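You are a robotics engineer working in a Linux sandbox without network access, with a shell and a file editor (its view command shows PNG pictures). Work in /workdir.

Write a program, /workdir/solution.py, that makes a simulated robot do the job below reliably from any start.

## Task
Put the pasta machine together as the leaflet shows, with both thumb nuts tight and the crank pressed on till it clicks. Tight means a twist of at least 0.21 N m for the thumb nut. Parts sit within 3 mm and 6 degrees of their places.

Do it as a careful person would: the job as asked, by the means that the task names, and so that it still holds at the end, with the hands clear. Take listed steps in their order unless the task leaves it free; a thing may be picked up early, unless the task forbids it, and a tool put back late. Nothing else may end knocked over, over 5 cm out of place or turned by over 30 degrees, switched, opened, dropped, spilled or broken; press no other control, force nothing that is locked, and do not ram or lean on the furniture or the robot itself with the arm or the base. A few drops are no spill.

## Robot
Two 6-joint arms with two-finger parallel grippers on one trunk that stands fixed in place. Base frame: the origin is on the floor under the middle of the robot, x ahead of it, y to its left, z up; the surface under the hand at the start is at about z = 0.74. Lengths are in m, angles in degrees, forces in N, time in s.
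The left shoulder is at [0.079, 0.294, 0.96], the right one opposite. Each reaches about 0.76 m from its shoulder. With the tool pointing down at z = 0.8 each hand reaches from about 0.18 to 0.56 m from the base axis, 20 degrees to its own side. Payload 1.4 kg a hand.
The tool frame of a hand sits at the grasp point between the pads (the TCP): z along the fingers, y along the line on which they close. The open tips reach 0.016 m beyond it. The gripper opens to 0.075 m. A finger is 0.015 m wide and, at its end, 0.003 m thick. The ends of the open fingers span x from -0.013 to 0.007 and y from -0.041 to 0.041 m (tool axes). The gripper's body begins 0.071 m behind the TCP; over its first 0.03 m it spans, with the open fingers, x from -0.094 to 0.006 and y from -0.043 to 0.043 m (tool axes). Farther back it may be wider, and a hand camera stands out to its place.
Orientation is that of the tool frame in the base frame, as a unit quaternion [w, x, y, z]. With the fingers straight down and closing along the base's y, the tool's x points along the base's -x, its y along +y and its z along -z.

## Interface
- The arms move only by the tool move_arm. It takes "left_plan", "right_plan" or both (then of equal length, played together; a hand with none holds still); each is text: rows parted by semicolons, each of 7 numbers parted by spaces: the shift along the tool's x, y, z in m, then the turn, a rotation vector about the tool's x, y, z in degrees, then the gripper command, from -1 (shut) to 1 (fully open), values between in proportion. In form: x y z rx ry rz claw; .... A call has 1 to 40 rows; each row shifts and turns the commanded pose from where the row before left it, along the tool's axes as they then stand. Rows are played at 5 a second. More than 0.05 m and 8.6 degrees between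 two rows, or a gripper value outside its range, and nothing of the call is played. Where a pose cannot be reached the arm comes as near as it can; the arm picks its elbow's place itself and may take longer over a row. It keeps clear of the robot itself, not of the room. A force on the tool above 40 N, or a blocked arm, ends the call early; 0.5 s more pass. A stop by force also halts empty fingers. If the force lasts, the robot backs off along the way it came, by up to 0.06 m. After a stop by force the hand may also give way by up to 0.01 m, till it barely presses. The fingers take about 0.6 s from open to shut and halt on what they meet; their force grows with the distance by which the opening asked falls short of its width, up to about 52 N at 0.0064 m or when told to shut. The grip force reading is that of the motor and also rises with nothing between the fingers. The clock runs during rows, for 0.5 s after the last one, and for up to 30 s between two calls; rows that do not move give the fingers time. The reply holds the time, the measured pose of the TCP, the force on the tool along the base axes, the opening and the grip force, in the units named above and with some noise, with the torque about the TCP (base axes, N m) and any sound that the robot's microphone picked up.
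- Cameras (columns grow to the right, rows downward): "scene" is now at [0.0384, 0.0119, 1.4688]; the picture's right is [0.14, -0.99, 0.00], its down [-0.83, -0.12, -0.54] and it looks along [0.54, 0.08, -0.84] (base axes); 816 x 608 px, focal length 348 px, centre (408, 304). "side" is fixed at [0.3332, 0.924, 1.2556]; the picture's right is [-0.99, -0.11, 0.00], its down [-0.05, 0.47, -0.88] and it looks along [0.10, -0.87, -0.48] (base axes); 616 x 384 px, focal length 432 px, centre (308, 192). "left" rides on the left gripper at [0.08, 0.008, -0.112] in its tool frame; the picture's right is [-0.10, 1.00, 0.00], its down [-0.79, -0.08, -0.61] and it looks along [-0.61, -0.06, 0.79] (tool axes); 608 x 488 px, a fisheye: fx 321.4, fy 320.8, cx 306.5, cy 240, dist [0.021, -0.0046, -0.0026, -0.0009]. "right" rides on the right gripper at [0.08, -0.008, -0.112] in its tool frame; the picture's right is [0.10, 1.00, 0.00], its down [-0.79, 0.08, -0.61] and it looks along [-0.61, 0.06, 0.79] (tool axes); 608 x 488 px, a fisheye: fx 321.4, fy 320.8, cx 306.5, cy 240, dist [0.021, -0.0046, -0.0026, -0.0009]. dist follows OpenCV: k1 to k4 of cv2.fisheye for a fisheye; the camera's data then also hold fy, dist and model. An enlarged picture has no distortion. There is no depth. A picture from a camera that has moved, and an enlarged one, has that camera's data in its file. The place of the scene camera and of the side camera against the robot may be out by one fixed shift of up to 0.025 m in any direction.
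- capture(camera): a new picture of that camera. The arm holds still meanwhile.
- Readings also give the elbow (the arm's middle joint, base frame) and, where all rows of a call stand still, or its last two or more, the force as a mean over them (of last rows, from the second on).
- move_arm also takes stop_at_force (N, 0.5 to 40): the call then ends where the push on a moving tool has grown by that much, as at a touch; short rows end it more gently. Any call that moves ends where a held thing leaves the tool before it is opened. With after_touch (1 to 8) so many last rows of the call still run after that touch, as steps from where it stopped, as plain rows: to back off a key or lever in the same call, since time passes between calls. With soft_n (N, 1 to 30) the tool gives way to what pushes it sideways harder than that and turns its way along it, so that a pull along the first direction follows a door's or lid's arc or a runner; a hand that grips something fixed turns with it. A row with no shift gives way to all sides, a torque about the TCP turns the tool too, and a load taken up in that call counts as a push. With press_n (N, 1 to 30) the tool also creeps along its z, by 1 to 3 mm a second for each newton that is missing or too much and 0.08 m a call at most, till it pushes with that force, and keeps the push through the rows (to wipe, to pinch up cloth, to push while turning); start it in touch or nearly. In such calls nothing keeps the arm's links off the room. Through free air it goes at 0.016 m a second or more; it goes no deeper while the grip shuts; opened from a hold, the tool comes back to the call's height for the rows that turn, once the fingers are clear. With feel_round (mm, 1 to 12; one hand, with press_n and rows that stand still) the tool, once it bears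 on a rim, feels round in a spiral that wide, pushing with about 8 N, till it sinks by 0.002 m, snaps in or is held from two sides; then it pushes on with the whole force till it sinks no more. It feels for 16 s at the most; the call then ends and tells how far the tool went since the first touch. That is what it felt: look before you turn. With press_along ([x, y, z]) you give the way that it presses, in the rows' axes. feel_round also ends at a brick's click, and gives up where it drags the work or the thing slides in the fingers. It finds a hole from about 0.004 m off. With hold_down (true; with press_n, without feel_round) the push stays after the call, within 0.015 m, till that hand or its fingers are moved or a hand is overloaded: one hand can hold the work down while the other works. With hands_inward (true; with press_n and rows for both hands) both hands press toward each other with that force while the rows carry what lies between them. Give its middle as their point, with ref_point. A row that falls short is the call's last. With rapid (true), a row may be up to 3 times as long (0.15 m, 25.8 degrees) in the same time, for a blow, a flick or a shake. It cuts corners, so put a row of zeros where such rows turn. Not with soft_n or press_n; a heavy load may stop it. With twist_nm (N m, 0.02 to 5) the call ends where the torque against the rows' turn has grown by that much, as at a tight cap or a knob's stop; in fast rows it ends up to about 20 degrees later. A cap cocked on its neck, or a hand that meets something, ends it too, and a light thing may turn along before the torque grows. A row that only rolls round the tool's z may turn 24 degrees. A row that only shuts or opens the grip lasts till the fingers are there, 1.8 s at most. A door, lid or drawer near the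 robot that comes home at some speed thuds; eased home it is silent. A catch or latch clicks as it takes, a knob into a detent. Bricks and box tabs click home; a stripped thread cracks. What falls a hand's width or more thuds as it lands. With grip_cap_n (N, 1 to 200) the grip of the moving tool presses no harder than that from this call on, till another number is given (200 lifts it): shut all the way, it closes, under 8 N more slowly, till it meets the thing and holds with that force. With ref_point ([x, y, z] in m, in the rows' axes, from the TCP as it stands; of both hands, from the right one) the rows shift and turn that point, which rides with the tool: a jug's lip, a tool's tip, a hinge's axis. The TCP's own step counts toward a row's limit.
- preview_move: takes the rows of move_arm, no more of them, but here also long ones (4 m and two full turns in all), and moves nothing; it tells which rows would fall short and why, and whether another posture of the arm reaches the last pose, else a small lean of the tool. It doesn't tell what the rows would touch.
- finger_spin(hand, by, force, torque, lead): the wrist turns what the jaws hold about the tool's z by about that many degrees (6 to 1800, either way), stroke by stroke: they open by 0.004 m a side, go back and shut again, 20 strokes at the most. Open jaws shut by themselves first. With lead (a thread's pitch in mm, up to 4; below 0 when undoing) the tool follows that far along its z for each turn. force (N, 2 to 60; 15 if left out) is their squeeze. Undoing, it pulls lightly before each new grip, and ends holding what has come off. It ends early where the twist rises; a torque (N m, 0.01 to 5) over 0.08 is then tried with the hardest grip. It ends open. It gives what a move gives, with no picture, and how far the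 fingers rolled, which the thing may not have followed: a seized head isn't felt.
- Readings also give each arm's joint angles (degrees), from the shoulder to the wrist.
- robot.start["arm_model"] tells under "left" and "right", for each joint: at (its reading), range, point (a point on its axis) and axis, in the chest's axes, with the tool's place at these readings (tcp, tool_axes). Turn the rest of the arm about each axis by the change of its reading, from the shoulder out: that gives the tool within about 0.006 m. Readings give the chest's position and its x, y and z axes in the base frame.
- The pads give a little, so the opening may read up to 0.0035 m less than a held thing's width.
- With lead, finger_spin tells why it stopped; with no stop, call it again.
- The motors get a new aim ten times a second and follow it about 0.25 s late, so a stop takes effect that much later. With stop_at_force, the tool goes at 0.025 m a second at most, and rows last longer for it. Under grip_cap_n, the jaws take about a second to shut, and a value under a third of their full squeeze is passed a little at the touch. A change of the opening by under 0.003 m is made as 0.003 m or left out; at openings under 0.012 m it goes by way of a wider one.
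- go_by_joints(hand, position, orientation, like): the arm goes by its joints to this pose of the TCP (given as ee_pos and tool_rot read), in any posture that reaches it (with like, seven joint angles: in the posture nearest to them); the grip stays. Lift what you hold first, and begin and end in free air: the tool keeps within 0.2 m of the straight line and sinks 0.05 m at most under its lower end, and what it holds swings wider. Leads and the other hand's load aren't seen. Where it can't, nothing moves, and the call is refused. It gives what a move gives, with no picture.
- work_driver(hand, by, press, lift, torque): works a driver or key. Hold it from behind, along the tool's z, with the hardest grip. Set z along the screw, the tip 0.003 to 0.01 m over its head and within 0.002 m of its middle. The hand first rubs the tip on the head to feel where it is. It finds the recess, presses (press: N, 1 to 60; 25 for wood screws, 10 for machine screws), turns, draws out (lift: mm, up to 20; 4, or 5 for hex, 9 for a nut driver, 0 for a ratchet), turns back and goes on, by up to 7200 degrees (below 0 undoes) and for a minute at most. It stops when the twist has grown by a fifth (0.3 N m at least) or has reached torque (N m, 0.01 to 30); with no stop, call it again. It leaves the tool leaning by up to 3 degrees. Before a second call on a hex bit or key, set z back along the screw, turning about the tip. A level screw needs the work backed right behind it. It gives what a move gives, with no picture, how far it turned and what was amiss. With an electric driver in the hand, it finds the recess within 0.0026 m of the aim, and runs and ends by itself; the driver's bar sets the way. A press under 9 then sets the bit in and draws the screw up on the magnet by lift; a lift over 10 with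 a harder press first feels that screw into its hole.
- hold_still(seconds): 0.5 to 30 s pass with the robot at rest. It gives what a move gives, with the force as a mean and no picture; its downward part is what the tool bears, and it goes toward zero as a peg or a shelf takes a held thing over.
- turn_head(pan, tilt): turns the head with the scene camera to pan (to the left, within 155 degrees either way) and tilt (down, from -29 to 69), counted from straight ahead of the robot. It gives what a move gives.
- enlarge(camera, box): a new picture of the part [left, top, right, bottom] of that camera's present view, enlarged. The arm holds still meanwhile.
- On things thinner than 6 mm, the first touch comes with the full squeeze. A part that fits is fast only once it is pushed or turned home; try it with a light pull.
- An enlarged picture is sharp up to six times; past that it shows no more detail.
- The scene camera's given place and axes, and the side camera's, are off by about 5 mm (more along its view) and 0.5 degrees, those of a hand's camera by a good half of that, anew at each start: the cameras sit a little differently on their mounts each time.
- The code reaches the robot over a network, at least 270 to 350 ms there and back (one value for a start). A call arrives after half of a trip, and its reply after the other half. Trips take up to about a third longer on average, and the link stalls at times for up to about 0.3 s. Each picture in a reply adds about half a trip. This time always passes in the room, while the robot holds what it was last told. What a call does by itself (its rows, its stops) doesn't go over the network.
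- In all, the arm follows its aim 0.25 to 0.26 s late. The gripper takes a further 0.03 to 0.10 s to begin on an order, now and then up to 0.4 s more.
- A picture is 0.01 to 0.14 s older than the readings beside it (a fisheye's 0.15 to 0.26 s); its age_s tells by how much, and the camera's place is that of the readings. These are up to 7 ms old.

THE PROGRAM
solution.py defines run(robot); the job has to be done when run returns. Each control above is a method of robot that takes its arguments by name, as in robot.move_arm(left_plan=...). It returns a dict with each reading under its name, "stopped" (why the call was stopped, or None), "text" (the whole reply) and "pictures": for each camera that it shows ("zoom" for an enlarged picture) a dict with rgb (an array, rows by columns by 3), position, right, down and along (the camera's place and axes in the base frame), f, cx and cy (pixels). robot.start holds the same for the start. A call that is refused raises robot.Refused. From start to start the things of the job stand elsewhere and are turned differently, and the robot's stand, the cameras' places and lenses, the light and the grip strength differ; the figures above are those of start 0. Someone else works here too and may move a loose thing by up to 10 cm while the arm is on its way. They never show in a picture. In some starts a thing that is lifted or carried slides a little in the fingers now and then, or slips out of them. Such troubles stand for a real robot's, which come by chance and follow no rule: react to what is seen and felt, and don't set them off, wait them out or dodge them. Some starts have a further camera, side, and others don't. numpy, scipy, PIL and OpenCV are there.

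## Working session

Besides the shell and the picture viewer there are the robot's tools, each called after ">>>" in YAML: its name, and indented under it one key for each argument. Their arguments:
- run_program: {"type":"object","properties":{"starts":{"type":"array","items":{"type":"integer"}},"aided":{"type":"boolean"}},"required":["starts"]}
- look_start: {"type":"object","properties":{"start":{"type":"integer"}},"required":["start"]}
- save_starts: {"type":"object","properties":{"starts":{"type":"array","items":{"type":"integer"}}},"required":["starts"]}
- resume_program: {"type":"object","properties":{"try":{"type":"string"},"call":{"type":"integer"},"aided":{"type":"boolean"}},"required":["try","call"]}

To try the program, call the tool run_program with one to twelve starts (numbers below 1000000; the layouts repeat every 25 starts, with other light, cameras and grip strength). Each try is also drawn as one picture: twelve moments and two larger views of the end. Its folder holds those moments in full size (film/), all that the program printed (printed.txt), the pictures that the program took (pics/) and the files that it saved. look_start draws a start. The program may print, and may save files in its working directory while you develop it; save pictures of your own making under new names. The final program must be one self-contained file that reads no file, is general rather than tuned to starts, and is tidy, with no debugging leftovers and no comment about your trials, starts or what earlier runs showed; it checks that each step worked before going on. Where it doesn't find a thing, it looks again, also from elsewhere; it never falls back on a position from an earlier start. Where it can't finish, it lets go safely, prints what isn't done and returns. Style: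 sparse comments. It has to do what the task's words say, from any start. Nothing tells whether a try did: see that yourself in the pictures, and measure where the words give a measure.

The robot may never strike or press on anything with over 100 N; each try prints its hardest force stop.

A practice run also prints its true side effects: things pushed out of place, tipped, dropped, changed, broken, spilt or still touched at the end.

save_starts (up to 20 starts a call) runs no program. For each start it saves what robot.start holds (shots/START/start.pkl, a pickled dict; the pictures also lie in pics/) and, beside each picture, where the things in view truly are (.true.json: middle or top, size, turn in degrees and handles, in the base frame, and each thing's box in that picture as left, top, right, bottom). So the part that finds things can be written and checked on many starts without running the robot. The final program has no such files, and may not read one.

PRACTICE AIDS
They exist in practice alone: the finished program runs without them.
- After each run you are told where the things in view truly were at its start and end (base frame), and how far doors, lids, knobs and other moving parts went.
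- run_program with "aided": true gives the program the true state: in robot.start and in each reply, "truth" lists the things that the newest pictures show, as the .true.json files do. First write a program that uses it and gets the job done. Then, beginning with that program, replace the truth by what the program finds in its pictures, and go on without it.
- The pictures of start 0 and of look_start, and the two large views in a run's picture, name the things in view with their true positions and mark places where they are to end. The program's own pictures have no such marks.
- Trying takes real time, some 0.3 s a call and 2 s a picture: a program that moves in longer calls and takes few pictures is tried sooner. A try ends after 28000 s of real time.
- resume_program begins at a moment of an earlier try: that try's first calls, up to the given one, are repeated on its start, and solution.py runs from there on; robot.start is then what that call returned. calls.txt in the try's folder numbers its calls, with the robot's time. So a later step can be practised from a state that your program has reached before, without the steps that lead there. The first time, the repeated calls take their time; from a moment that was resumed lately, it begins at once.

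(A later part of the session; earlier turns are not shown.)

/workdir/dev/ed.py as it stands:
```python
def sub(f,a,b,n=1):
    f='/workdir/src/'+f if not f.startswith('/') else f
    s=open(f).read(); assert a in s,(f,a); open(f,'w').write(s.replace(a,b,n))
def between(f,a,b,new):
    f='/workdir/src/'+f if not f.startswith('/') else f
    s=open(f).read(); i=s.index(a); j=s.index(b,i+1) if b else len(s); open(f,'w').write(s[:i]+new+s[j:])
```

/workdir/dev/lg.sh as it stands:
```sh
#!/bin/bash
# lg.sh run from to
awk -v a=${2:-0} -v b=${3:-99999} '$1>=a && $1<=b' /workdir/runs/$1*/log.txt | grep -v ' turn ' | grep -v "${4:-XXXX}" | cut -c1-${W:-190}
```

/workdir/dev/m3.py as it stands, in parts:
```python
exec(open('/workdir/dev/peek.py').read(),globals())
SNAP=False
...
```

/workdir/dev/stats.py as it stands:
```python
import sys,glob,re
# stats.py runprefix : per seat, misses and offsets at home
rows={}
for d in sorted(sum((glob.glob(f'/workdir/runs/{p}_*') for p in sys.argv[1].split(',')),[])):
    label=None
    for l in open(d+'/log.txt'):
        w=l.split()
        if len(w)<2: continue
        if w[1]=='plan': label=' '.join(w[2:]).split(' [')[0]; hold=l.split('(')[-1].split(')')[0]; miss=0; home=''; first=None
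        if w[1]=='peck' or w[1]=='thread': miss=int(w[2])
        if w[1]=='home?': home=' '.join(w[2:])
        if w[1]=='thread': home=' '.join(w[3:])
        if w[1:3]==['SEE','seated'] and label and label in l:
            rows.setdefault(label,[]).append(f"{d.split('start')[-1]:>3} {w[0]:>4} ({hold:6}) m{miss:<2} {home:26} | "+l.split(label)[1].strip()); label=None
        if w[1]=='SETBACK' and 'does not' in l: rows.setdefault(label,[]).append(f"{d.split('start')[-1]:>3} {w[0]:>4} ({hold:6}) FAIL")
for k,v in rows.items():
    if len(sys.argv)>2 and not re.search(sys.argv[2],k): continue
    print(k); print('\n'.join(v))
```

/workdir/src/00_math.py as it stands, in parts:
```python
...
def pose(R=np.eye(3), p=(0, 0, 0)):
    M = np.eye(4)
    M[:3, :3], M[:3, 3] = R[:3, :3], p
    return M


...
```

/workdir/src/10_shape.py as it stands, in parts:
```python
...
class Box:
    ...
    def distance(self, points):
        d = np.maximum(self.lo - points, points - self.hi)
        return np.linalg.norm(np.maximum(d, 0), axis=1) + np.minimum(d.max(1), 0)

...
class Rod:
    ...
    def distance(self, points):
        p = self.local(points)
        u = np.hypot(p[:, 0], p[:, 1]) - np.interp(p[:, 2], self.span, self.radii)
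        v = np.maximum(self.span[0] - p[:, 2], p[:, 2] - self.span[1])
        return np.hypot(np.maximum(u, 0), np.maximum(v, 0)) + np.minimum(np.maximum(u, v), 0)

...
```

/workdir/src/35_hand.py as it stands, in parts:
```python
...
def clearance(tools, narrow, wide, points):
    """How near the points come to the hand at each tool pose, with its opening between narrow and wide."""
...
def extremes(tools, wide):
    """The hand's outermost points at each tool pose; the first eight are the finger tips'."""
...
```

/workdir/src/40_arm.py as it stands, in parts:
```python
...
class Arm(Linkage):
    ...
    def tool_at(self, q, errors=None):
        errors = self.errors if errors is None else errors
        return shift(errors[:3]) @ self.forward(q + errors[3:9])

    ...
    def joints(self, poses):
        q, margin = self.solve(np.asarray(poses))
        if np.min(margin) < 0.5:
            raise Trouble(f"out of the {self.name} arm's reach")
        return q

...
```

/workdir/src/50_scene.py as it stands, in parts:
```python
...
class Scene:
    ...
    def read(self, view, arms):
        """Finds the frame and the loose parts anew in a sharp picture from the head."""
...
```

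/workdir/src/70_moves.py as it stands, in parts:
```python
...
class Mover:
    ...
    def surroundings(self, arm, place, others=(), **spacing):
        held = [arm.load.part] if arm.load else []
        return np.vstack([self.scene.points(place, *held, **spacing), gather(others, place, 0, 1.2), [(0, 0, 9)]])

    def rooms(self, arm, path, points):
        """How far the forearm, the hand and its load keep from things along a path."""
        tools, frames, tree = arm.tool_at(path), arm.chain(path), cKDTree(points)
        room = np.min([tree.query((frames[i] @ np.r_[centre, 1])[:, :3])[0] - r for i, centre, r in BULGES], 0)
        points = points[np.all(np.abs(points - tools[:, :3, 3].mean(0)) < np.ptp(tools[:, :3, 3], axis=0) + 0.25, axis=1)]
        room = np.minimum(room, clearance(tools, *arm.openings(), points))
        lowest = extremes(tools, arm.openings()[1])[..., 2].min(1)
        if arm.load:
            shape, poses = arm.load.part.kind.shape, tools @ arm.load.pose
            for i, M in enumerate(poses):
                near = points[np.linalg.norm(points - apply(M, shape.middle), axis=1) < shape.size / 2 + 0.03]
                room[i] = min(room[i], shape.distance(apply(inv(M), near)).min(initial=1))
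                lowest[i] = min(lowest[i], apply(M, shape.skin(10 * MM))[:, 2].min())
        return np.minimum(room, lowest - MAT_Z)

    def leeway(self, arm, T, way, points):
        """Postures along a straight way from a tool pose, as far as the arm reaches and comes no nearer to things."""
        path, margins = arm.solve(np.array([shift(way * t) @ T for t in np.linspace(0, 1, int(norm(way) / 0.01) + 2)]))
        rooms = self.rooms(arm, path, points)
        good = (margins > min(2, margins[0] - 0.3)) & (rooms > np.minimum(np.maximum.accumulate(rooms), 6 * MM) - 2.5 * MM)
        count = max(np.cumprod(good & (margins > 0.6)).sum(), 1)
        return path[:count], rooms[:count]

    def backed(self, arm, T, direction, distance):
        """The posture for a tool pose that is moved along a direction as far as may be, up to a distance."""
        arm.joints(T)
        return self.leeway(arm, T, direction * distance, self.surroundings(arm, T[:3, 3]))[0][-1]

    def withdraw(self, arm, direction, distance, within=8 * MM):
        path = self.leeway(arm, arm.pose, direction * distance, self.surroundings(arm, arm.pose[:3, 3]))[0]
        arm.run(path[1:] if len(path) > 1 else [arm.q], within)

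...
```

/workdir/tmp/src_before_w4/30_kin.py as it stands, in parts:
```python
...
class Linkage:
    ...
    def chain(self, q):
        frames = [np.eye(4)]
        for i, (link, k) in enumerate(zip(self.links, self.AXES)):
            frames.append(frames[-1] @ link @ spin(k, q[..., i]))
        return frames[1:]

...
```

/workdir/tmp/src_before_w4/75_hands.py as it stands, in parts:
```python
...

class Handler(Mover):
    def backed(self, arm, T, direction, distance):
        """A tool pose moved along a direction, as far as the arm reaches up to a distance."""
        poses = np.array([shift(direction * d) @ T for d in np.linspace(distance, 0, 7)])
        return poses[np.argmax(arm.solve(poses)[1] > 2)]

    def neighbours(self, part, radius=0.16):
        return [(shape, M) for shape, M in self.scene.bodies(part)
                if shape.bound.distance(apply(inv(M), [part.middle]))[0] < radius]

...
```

```bash
cd /workdir; W=190 dev/lg.sh 038_start26 160 215 | head -70; python3 dev/stats.py 038 | head -60
```

```text
163 at grip [-0.72 -0.38 0.19] [0.25 0.30 -0.08 -0.06 0.03 0.03]
164 gripped 29.10 31.00 [-0.63 0.05 0.63]
165 lifted 29.10 [0.32 0.13 -0.11 -0.12 0.00 0.14] [-2.10 -0.80 -1.30]
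165 MARK taken t=298 real=407 cpu=52
167 SEE held gear 0.49 [0.55 -0.59 -0.50] [-0.00 -0.91 -0.57]
167 SEE aim 0.43 [0.31 -0.41 1.59] [-0.03 0.51 -0.03]
170 hover 23.94 [0.00 0.61 0.62] [0.21 -0.10 -0.11 0.10 0.09 0.15]
171 SEE held gear 0.44 [-0.35 -0.17 0.86] [0.00 0.64 0.17]
171 SEE aim 0.34 [0.84 0.86 0.11] [-0.08 -0.12 -0.02]
171 MARK hover t=305 real=420 cpu=55
172 peck 0 19.00 11.00 -> 15.94 [0.00 0.00 -0.00] [0.00 -0.06 -0.73] [0.06 1.33 0.05]
173 peck 1 15.94 8.94 -> 16.71 [0.00 0.37 0.41] [0.00 2.00 0.55] [-0.16 1.98 0.46]
174 peck 2 16.71 9.71 -> 15.70 [0.00 -0.77 -0.07] [0.00 -1.09 -0.40] [0.14 1.74 0.52]
175 peck 3 15.70 8.70 -> 14.33 [0.00 0.76 -0.58] [0.00 0.03 -1.66] [0.43 1.54 0.26]
176 SEE held gear 0.45 [0.11 -0.08 0.15] [-0.01 -0.82 -0.29]
176 SEE aim 0.40 [-0.42 -1.33 -0.02] [-0.08 0.00 -0.02]
177 peck 4 15.60 8.60 -> 16.60 [-0.00 -0.19 1.08] [0.00 -1.42 0.86] [-0.40 2.36 0.25]
178 peck 5 16.60 9.60 -> 16.78 [0.00 -0.66 -1.04] [0.00 0.16 0.80] [-0.13 1.75 0.29]
179 peck 6 16.78 9.78 -> 16.92 [0.00 1.30 0.35] [0.00 -0.09 -0.79] [0.14 1.83 0.19]
180 peck 7 16.92 9.92 -> 17.04 [-0.00 -1.29 0.67] [0.00 -1.99 -0.15] [0.44 1.94 0.30]
181 SEE held gear 0.37 [-0.84 -0.39 1.06] [-0.00 -0.62 -0.50]
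181 SEE aim 0.42 [-0.28 -1.16 0.15] [0.01 -0.01 -0.06]
182 peck 8 19.08 12.08 -> 18.62 [0.00 0.53 -1.46] [0.00 1.68 -0.81] [-0.56 2.09 0.25]
183 peck 9 18.62 11.62 -> 18.69 [0.00 0.63 1.53] [0.00 0.75 1.75] [-0.51 2.14 0.26]
184 peck 10 18.69 11.69 -> 18.57 [0.00 -1.58 -0.74] [0.00 -1.01 0.22] [0.68 2.16 0.25]
185 peck 11 18.57 11.57 -> 18.99 [0.00 1.74 -0.55] [0.00 0.57 -0.32] [-0.01 2.20 0.31]
186 SEE held gear 0.41 [-0.30 0.13 0.42] [0.02 1.27 0.39]
186 SEE aim 0.43 [-0.19 -0.16 0.50] [0.03 0.03 -0.02]
187 peck 12 19.48 12.48 -> 20.40 [-0.00 -0.96 1.65] [0.00 -1.21 1.77] [-0.99 1.92 0.62]
188 peck 13 20.40 13.40 -> 19.73 [0.00 -0.42 -1.94] [0.00 1.30 -1.96] [0.10 1.71 0.14]
189 peck 14 19.73 12.73 -> 20.20 [0.00 1.68 1.18] [0.00 2.00 1.03] [1.12 1.92 0.42]
190 peck 15 20.20 13.20 -> 19.55 [-0.00 -2.11 0.27] [0.00 -2.48 0.33] [-0.43 1.70 0.32]
191 SEE held gear 0.35 [0.17 -0.29 -0.31] [-0.01 -0.80 -0.24]
191 SEE aim 0.44 [-0.06 -0.11 0.05] [0.00 -0.01 -0.03]
192 peck 16 19.48 12.48 -> 18.77 [0.00 1.42 -1.68] [0.00 1.27 -1.95] [-0.76 1.89 0.05]
193 peck 17 18.77 11.77 -> 19.15 [0.00 0.09 2.27] [0.00 0.26 2.24] [0.51 2.08 0.00]
194 peck 18 19.15 12.15 -> 19.52 [0.00 -1.64 -1.66] [0.00 -0.95 -2.28] [0.78 2.25 0.16]
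195 peck 19 19.52 12.52 -> 19.84 [0.00 2.39 0.11] [0.00 2.38 0.04] [-0.75 2.16 0.40]
196 SEE held gear 0.40 [-0.17 0.32 0.01] [-0.02 -0.01 1.12]
196 SEE aim 0.46 [0.27 0.43 0.02] [0.01 -0.03 0.06]
197 peck 20 19.55 12.55 -> 19.21 [-0.00 -1.89 1.57] [0.00 -2.78 0.77] [-0.83 2.17 0.30]
198 peck 21 19.21 12.21 -> 17.51 [0.00 0.34 -2.50] [0.00 0.20 -3.05] [0.87 1.68 0.06]
199 peck 22 17.51 10.51 -> 20.09 [0.00 1.47 2.12] [0.00 2.84 2.27] [0.43 2.65 0.41]
200 peck 23 20.09 13.09 -> 18.75 [0.00 -2.57 -0.58] [0.00 -3.23 -0.24] [-1.32 1.88 0.11]
201 SEE held gear 0.37 [-0.33 -0.48 0.92] [0.01 0.73 -0.61]
201 SEE aim 0.43 [-0.28 -0.85 0.01] [-0.01 0.00 -0.07]
202 peck 24 19.98 12.98 -> 21.05 [0.00 2.34 -1.34] [0.00 2.09 -0.92] [-0.32 2.27 0.32]
203 peck 25 21.05 14.05 -> 20.12 [-0.00 -0.84 2.62] [0.00 0.61 1.97] [1.11 1.95 0.16]
204 peck 26 20.12 13.12 -> 21.36 [0.00 -1.17 -2.55] [0.00 -1.85 -2.27] [-0.49 2.35 0.59]
205 peck 27 21.36 14.36 -> 20.40 [0.00 2.64 1.11] [0.00 2.55 1.57] [-1.13 1.90 0.08]
206 SEE held gear 0.39 [0.03 0.46 -0.33] [-0.00 -0.10 0.43]
206 SEE aim 0.44 [0.09 0.42 0.10] [0.00 0.01 0.03]
207 SETBACK the lower front gear does not go in
209 SEE held gear 0.52 [1.85 0.45 -3.01] [0.00 0.07 -0.08]
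213 laid [0.21 -0.02 -6.15] [0.02 -0.30 6.14]
lower front roller
 26  130 (0 53  ) m0  -4.16 [0.00 0.93 0.00]     | 0.50 [0.29 0.04 -0.97] [0.00 -0.51 -0.12]
 27  140 (0 53  ) m1  -1.70 [0.36 0.62 0.00]     | 0.53 [0.52 0.00 -1.71] [-0.00 -0.52 -0.35]
 28  107 (0 53  ) m0  -1.26 [-0.03 0.39 0.00]    | 0.50 [0.02 0.09 -1.13] [-0.00 0.37 0.06]
 29  103 (0 53  ) m1  -4.01 [-1.64 1.01 0.00]    | 0.52 [-0.09 0.19 -1.28] [-0.00 0.38 0.19]
 30  109 (0 53  ) m1  0.12 [-0.00 0.15 0.00]     | 0.53 [0.17 -0.27 -0.92] [0.00 -0.42 -0.13]
 31  152 (0 53  ) m1  -2.19 [-0.73 0.19 0.00]    | 0.41 [-0.01 -0.53 -0.43] [-0.00 -0.51 -0.21]
 32  109 (0 53  ) m1  -0.59 [-0.45 0.07 0.00]    | 0.57 [-1.02 0.08 -0.06] [-0.00 0.66 0.05]
 33  110 (0 53  ) m0  -0.25 [-0.65 0.11 0.00]    | 0.47 [-0.28 -0.33 -1.59] [0.00 -0.35 -0.31]
lower back roller
 26  157 (0 177 ) m0  2.34 [0.15 1.40 0.00]      | 0.45 [0.48 0.35 0.09] [0.00 0.66 -0.06]
 27  170 (0 175 ) m1  -1.19 [0.88 -0.10 0.00]    | 0.44 [1.27 -0.30 -1.29] [0.00 0.78 0.10]
 28  135 (0 175 ) m0  -0.83 [0.38 0.65 0.00]     | 0.46 [2.21 -0.46 -0.15] [0.00 0.56 0.05]
 29  132 (0 120 ) m1  -1.46 [1.26 0.49 0.00]     | 0.52 [1.31 0.40 -1.05] [-0.00 0.89 -0.17]
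 30  136 (0 132 ) m1  0.85 [0.60 -0.22 0.00]     | 0.45 [0.11 0.20 -0.05] [-0.00 0.09 0.24]
 31  182 (0 120 ) m0  -0.63 [0.40 -0.02 0.00]    | 0.42 [0.10 0.24 -0.61] [0.00 0.63 -0.19]
 32  138 (0 55  ) m0  -0.53 [0.74 0.53 0.00]     | 0.62 [0.58 0.23 -0.28] [-0.00 0.44 -0.07]
 33  140 (0 55  ) m1  -0.90 [-0.12 0.36 0.00]    | 0.43 [-0.70 0.16 -0.36] [-0.00 0.41 0.18]
lower front gear
 26  207 (0 12  ) FAIL
 26  321 (0 12  ) FAIL
 26  364 (0 16  ) m0  -0.60 [0.00 -0.37 2.18]    | 0.58 [-0.12 0.95 1.72] [-0.00 -0.43 0.07]
 27  223 (0 12  ) FAIL
 27  290 (0 12  ) m0  -0.13 [0.00 0.42 -1.06]    | 0.73 [0.44 -0.12 -0.63] [-0.00 -0.31 0.68]
 28  163 (0 12  ) m4  -0.19 [0.00 -0.50 -0.83]   | 0.46 [0.23 -0.21 -2.00] [0.00 0.87 -0.35]
 29  168 (0 12  ) m8  1.73 [0.00 0.18 -4.28]     | 0.55 [-0.09 0.22 -1.02] [-0.00 1.11 0.31]
 31  234 (0 12  ) m0  0.48 [0.00 0.48 -2.17]     | 0 [0.00 0.00 -0.00] [0.00 0.00 -0.00]
 32  158 (0 12  ) m0  -0.17 [0.00 0.17 -2.35]    | 0.44 [-0.02 0.07 -1.82] [0.00 0.70 0.25]
 33  196 (0 14  ) m0  -0.20 [0.00 -0.45 -1.64]   | 0.67 [0.42 -0.21 -0.04] [0.00 0.50 -0.28]
lower back gear
 26  268 (0 12  ) m13 -0.24 [0.00 -0.16 -2.35]   | 0.43 [0.28 -0.06 -1.59] [-0.00 1.21 0.04]
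 27  268 (0 12  ) m4  0.99 [0.00 -1.21 -1.81]    | 0.45 [0.16 -0.09 -1.68] [0.00 1.42 0.06]
 28  187 (0 12  ) m0  -1.61 [0.00 0.09 -0.60]    | 0.40 [0.32 0.19 -1.90] [0.00 1.10 0.19]
 31  208 (0 12  ) m0  0.30 [0.00 0.27 -2.31]     | 0.41 [0.75 0.26 -1.07] [0.00 1.06 -0.40]
 32  181 (0 12  ) m0  -0.47 [0.00 -0.05 -1.98]   | 0.44 [0.22 -0.01 -1.83] [0.00 1.08 -0.04]
 33  175 (0 14  ) m1  -0.07757 [0.00 -0.25 -1.09] | 0.63 [0.23 -0.32 -0.22] [-0.00 0.98 0.46]
upper back roller
 26  388 (0 53  ) m0  -0.51 [-0.19 0.39 0.00]    | 0.49 [0.93 0.53 -0.91] [0.00 0.37 -0.07]
 27  316 (0 53  ) m0  -2.24 [3.12 -0.06 0.00]    | 0.49 [0.75 -0.10 -1.54] [0.00 -0.54 -0.11]
 28  236 (0 53  ) m0  -2.66 [2.14 -0.30 0.00]    | 0.43 [-0.14 0.17 -0.68] [-0.00 -0.41 -0.24]
 31  325 (0 53  ) m0  1.42 [0.06 -0.39 0.00]     | 0.62 [-0.88 0.48 -0.68] [0.00 -0.29 0.09]
 32  237 (0 53  ) m0  -0.53 [0.85 0.45 0.00]     | 0.57 [0.54 -0.32 -0.47] [0.00 0.41 -0.04]
 33  218 (0 53  ) m0  -1.10 [-0.60 0.55 0.00]    | 0.38 [-0.94 0.26 -0.65] [-0.00 -0.16 0.38]
upper front roller
 26  412 (0 55  ) m0  0.75 [-1.78 -1.15 0.00]    | 0.37 [0.95 -0.47 -1.27] [0.00 0.27 0.04]
 27  342 (0 54  ) m0  -2.91 [-2.95 0.11 0.00]    | 0.40 [0.47 -0.31 -1.55] [-0.00 -0.01 -0.09]
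 28  212 (0 55  ) m0  -3.14 [-0.17 0.63 0.00]    | 0.39 [0.03 -0.04 -0.87] [-0.00 -0.32 0.00]
 31  297 (0 55  ) m0  -0.36 [-0.18 0.30 0.00]    | 0.52 [-0.09 -0.27 -0.71] [0.00 0.08 0.15]
 32  210 (0 55  ) m2  -0.65 [3.91 -0.45 0.00]    | 0.40 [-0.79 -1.52 1.71] [-0.00 2.47 0.48]
 33  244 (0 56  ) m0  1.53 [-1.09 0.22 0.00]     | 0.45 [-1.21 -0.44 -0.77] [0.00 -0.19 -0.17]
upper back gear
 27  365 (0 12  ) m1  -0.32 [0.00 -0.38 -1.57]   | 0.53 [0.79 -0.13 -0.64] [0.00 0.95 0.19]
 28  283 (0 12  ) m0  -1.28 [0.00 0.87 -0.35]    | 0.50 [0.60 0.27 -0.88] [0.00 1.17 0.25]
 31  392 (0 12  ) m4  -0.25 [0.00 -0.89 0.14]    | 0.53 [0.55 0.32 -1.10] [0.00 -0.53 1.33]
 32  298 (0 12  ) m0  -0.89 [0.00 0.38 0.44]     | 0.52 [0.35 0.23 -0.77] [0.00 0.59 0.04]
 33  265 (0 14  ) m0  0.07903 [0.00 0.46 -1.47]  | 0.68 [0.24 0.47 -0.35] [0.00 0.89 -0.23]
upper front gear
 28  260 (0 12  ) m0  -1.20 [0.00 -0.19 -0.95]   | 0.52 [0.62 -0.32 -1.59] [0.00 0.48 0.01]
 31  501 (0 20  ) m0  1.53 [0.00 0.40 -1.09]     | 0.53 [-3.68 0.41 -1.72] [-0.00 -0.96 -0.53]
 32  276 (0 12  ) m15 -0.10 [0.00 -0.17 0.02]    | 0.48 [-0.01 -0.39 -1.96] [-0.00 0.90 0.51]
```

```bash
cd /workdir; python3 dev/stats.py 038 | tail -n +61 | grep -v "^$" | cut -c1-125 | head -70; grep -h SETBACK runs/038_start*/log.txt | sed 's/^[0-9]* //' | sort | uniq -c | sort -rn
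```

```text
 33  285 (0 14  ) m0  -0.02642 [0.00 -0.47 -0.82] | 0.67 [0.24 -0.11 -0.37] [-0.00 1.12 -0.03]
front gear side block
 28  308 (0 1   ) m1  0.84 [-0.30 -0.64 0.00]    | 0.67 [-0.22 -0.40 -0.86] [-0.23 1.16 0.09]
 31  568 (1 70  ) m0  -0.35 [0.97 0.25 0.00]     | 0.65 [1.76 0.07 0.89] [-0.27 0.08 -0.02]
 32  371 (1 70  ) m1  -0.57 [1.08 0.11 0.00]     | 0.75 [1.50 0.11 -0.02] [0.05 -2.13 -0.50]
 33  330 (1 141 ) m1  1.12 [0.25 -0.45 0.00]     | 0.57 [0.26 -0.23 0.81] [-0.73 -0.94 -0.51]
back gear side block
 28  335 (0 1   ) m1  -0.84 [-0.23 -0.01 0.00]   | 0.65 [-0.65 0.42 0.02] [-0.61 1.01 0.38]
 31  601 (0 132 ) m4  0.14 [0.07 -0.39 0.00]     | 0 [-0.00 -0.00 0.00] [0.00 0.00 -0.00]
 33  379 (1 138 ) m1  0.04249 [0.13 -0.13 0.00]  | 0.49 [0.30 -1.45 1.11] [-1.33 0.68 0.42]
front crank side block
 28  360 (0 138 ) m0  1.17 [-0.13 -1.51 0.00]    | 0.58 [-0.13 -1.41 1.21] [-1.85 -0.29 -1.11]
 31  521 (1 1   ) m0  -2.04 [0.19 0.28 0.00]     | 0.68 [1.36 0.18 0.84] [0.21 -0.65 0.08]
 32  322 (1 1   ) m0  0.02357 [0.54 0.01 0.00]   | 0.65 [0.38 0.16 -0.27] [0.37 -0.26 -0.47]
 33  307 (1 1   ) m1  1.27 [0.90 -0.19 0.00]     | 0.64 [1.63 0.20 1.92] [-0.05 -0.40 0.19]
back crank side block
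 28  427 (0 132 ) m5  -0.71 [-1.11 -1.56 0.00]   | 0 [0.00 0.00 0.00] [0.00 0.00 0.00]
 31  544 (1 141 ) m1  2.51 [0.40 0.52 0.00]      | 0.78 [0.36 -0.35 0.20] [-2.43 -0.14 0.35]
 32  346 (1 1   ) m0  -0.22 [-0.12 -0.29 0.00]   | 0.68 [1.04 0.60 0.55] [-0.21 0.45 0.34]
 33  353 (1 141 ) m0  -0.86 [0.24 -0.61 0.00]    | 0.70 [0.25 -0.63 -0.41] [-1.10 0.49 0.58]
gear side keeper
 28  466 (0 86  ) m11 1.43 [0.28 -1.61 0.00]     | 0.75 [0.28 -1.44 0.51] [-0.04 0.04 -0.07]
 31  653 (1 44  ) m0  0.06365 [0.59 -1.09 0.00]  | 0.80 [0.50 -2.13 0.92] [0.01 -0.11 0.05]
 33  424 (1 46  ) m0  0.04614 [0.21 0.96 0.00]   | 0.70 [0.16 1.34 -0.22] [-0.07 -0.12 -0.02]
crank side keeper
 28  492 (0 45  ) m1  1.21 [0.53 0.09 0.00]      | 0.74 [0.44 0.25 0.77] [-0.21 -0.28 -0.30]
 31  626 (1 46  ) m0  0.38 [-0.09 -0.12 0.00]    | 0.79 [-0.19 -0.21 0.55] [-0.18 -0.09 0.51]
 33  403 (1 46  ) m0  1.03 [-0.76 -0.14 0.00]    | 0.69 [-0.72 -0.14 -0.44] [-0.05 -0.26 -0.01]
gear side nut
 28  553 (0 0   ) m0  5.63 6.54 [1.39 -1.27 0.00] | 0.74 [-0.30 0.76 6.16] [-0.47 -0.91 0.00]
 31  874 (0 7   ) m2  7.44 8.31 [0.98 -1.00 0.00] | 0.67 [-0.35 -0.06 7.93] [-0.93 -0.24 0.00]
crank side nut
 28  694 (1 44  ) m0  7.00 6.94 [0.12 -0.14 0.00] | 0.59 [0.96 -0.41 7.49] [-0.11 -0.26 0.00]
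 31  694 (1 0   ) m0  6.46 7.77 [0.60 -0.94 0.00] | 0.67 [0.07 0.63 6.26] [0.37 -0.26 -0.00]
 33  446 (1 0   ) m0  6.02 6.16 [2.54 0.75 0.00] | 0.73 [0.25 0.92 6.54] [-0.69 1.13 -0.00]
feed table
 28  895 (1 57  ) m2  0.87 [0.84 0.37 0.00]      | 0.75 [0.62 0.41 -0.34] [-0.11 0.51 -0.73]
 31 1014 (1 33  ) m0  0.16 [-0.72 -1.07 0.00]    | 0.77 [-1.03 -1.00 0.51] [0.16 0.96 0.10]
guard
 31 1059 (0 4   ) m0  0.50 [0.74 0.60 0.00]      | 0.64 [-0.57 0.56 0.31] [-0.01 0.96 0.11]
crank
 31 1083 (1 9   ) m0  6.77 [0.00 0.39 1.48]      | 0.47 [9.80 -0.57 -0.96] [9.39 8.13 3.46]
     36 SETBACK the gear is not where it was seen
     12 SETBACK the left arm was stopped: left hand out of reach, approached as far as the arm can
     12 SETBACK no way to fit the guard
     10 SETBACK no way to fit the gear side nut
      8 SETBACK no way to fit the lower back gear
      3 SETBACK the lower front gear does not go in
      3 SETBACK the feed table is not where it was seen
      2 SETBACK the nut lies otherwise than planned for
      2 SETBACK the nut is not where it was seen
      2 SETBACK the block is not where it was seen
      2 SETBACK no way to fit the upper front gear
      1 SETBACK the right arm was stopped: stopped in row 4 (right hand): the held thing left the tool; the commanded pose is now the measured one
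      1 SETBACK the nut was not gripped
      1 SETBACK the nut has slipped out of the hand
      1 SETBACK the left arm was stopped: stopped in row 4 (left hand): the held thing left the tool; the commanded pose is now the measured one
      1 SETBACK the left arm was stopped: stopped in row 10 (left hand): the force on the tool passed its limit at 52 N (the readings are from after the stop); the commanded pose is now the measured one
      1 SETBACK the gear lies otherwise than planned for
      1 SETBACK the frame is not where it was
      1 SETBACK the block has slipped out of the hand
      1 SETBACK out of the left arm's reach
      1 SETBACK no gear was found
```

```bash
cd /workdir; cat > /tmp/e1.py <<'EOF'
import sys; sys.path.insert(0,'/workdir/dev')
from ed import *
f='src/70_moves.py'
sub(f,'''    def rooms(self, arm, path, points):
        """How far the forearm, the hand and its load keep from things along a path."""
        tools, frames, tree = arm.tool_at(path), arm.chain(path), cKDTree(points)
''','''    def rooms(self, arm, path, points, openings=None):
        """How far the forearm, the hand and its load keep from things along a path."""
        tools, frames, tree, openings = arm.tool_at(path), arm.chain(path), cKDTree(points), openings or arm.openings()
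''')
sub(f,'clearance(tools, *arm.openings(), points))','clearance(tools, *openings, points))')
sub(f,'extremes(tools, arm.openings()[1])','extremes(tools, openings[1])')
sub(f,'def leeway(self, arm, T, way, points):','def leeway(self, arm, T, way, points, openings=None):')
sub(f,'rooms = self.rooms(arm, path, points)\n        good','rooms = self.rooms(arm, path, points, openings)\n        good')
sub(f,'''    def backed(self, arm, T, direction, distance):
        """The posture for a tool pose that is moved along a direction as far as may be, up to a distance."""
        arm.joints(T)
        return self.leeway(arm, T, direction * distance, self.surroundings(arm, T[:3, 3]))[0][-1]

    def withdraw(self, arm, direction, distance, within=8 * MM):
        path = self.leeway(arm, arm.pose, direction * distance, self.surroundings(arm, arm.pose[:3, 3]))[0]
''','''    def backed(self, arm, T, way, opening):
        """The posture for a tool pose that is moved along a way as far as may be."""
        arm.joints(T)
        return self.leeway(arm, T, way, self.surroundings(arm, T[:3, 3]), [opening] * 2)[0][-1]

    def withdraw(self, arm, way, within=8 * MM):
        path = self.leeway(arm, arm.pose, way, self.surroundings(arm, arm.pose[:3, 3]), [arm.opening] * 2)[0]
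''')
f='src/75_hands.py'
between(f,'class Handler(Mover):','    def neighbours','class Handler(Mover):\n')
print(open(f).read()[:700])
EOF
cat dev/ed.py; python3 /tmp/e1.py; grep -n "def refresh" -A22 dev/lib.py
```

```text
def sub(f,a,b,n=1):
    f='/workdir/src/'+f if not f.startswith('/') else f
    s=open(f).read(); assert a in s,(f,a); open(f,'w').write(s.replace(a,b,n))
def between(f,a,b,new):
    f='/workdir/src/'+f if not f.startswith('/') else f
    s=open(f).read(); i=s.index(a); j=s.index(b,i+1) if b else len(s); open(f,'w').write(s[:i]+new+s[j:])
78:def refresh(job):
79-    """re-make the steps of a pickled job after the sources changed"""
80-    new=rated_steps()
81-    for a,b in zip(itertools.chain(*job.steps),itertools.chain(*new)):
82-        b.part=a.part; b.fast=getattr(a,"fast",a.part is not None and b.label!="crank")
83-        if a.part is not None: a.part.seat=pose(a.part.seat,b.pose[:3,3])
84-    job.scene.__dict__.setdefault("failures",[]); job.link.__dict__.setdefault("clicks",0); job.__dict__.setdefault("placed",True); job.__dict__.setdefault("surveyed",True)
85-    job.steps=new; job.scene.set_frame(job.scene.frame)
86-View.glare=False
87-def remount(job,step):
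88-    arm=[a for a in job.arms if a.load][0]; part=arm.load.part; best=[]
89-    for seat in [s for s in job.steps[step] if s.part is None and s.kind is part.kind]:
90-        g=job.goal(seat,part); i=job.arms.index(arm)
91-        k=int(np.argmin([min(norm(G-S@inv(arm.load.pose)) for S in part.kind.turns) for G in GRIPS[part.kind.name].tools]))
92-        best.append((g.holds[i,k],seat,g,(i,k)))
93-    c,seat,g,hold=min(best,key=lambda b:b[0]); note('cost',c); return arm,seat,g.best(hold)
94-def restitch(run,n,scene):
95-    """the stitched survey picture that ended at call n"""
96-    d=rundir(run); L=[l.split()[:2] for l in open(d+'/raw.txt')]; L={int(a):b for a,b in L}; k=n
97-    while L.get(k)!='enlarge': k-=1
98-    while L.get(k)=='enlarge': k-=1
99-    class Lk:
100-        i=k-1Traceback (most recent call last):
  File "/tmp/e1.py", line 4, in <module>
    sub(f,'''    def rooms(self, arm, path, points):
    ~~~^^^^^^^^^^^^^^^^^^^^^^^^^^^^^^^^^^^^^^^^^^^^^
            """How far the forearm, the hand and its load keep from things along a path."""
            ^^^^^^^^^^^^^^^^^^^^^^^^^^^^^^^^^^^^^^^^^^^^^^^^^^^^^^^^^^^^^^^^^^^^^^^^^^^^^^^
    ...<3 lines>...
            tools, frames, tree, openings = arm.tool_at(path), arm.chain(path), cKDTree(points), openings or arm.openings()
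            ^^^^^^^^^^^^^^^^^^^^^^^^^^^^^^^^^^^^^^^^^^^^^^^^^^^^^^^^^^^^^^^^^^^^^^^^^^^^^^^^^^^^^^^^^^^^^^^^^^^^^^^^^^^^^^^
    ''')
    ^^^^
  File "/workdir/dev/ed.py", line 3, in sub
    s=open(f).read(); assert a in s,(f,a); open(f,'w').write(s.replace(a,b,n))
      ~~~~^^^
FileNotFoundError: [Errno 2] No such file or directory: '/workdir/src/src/70_moves.py'
```

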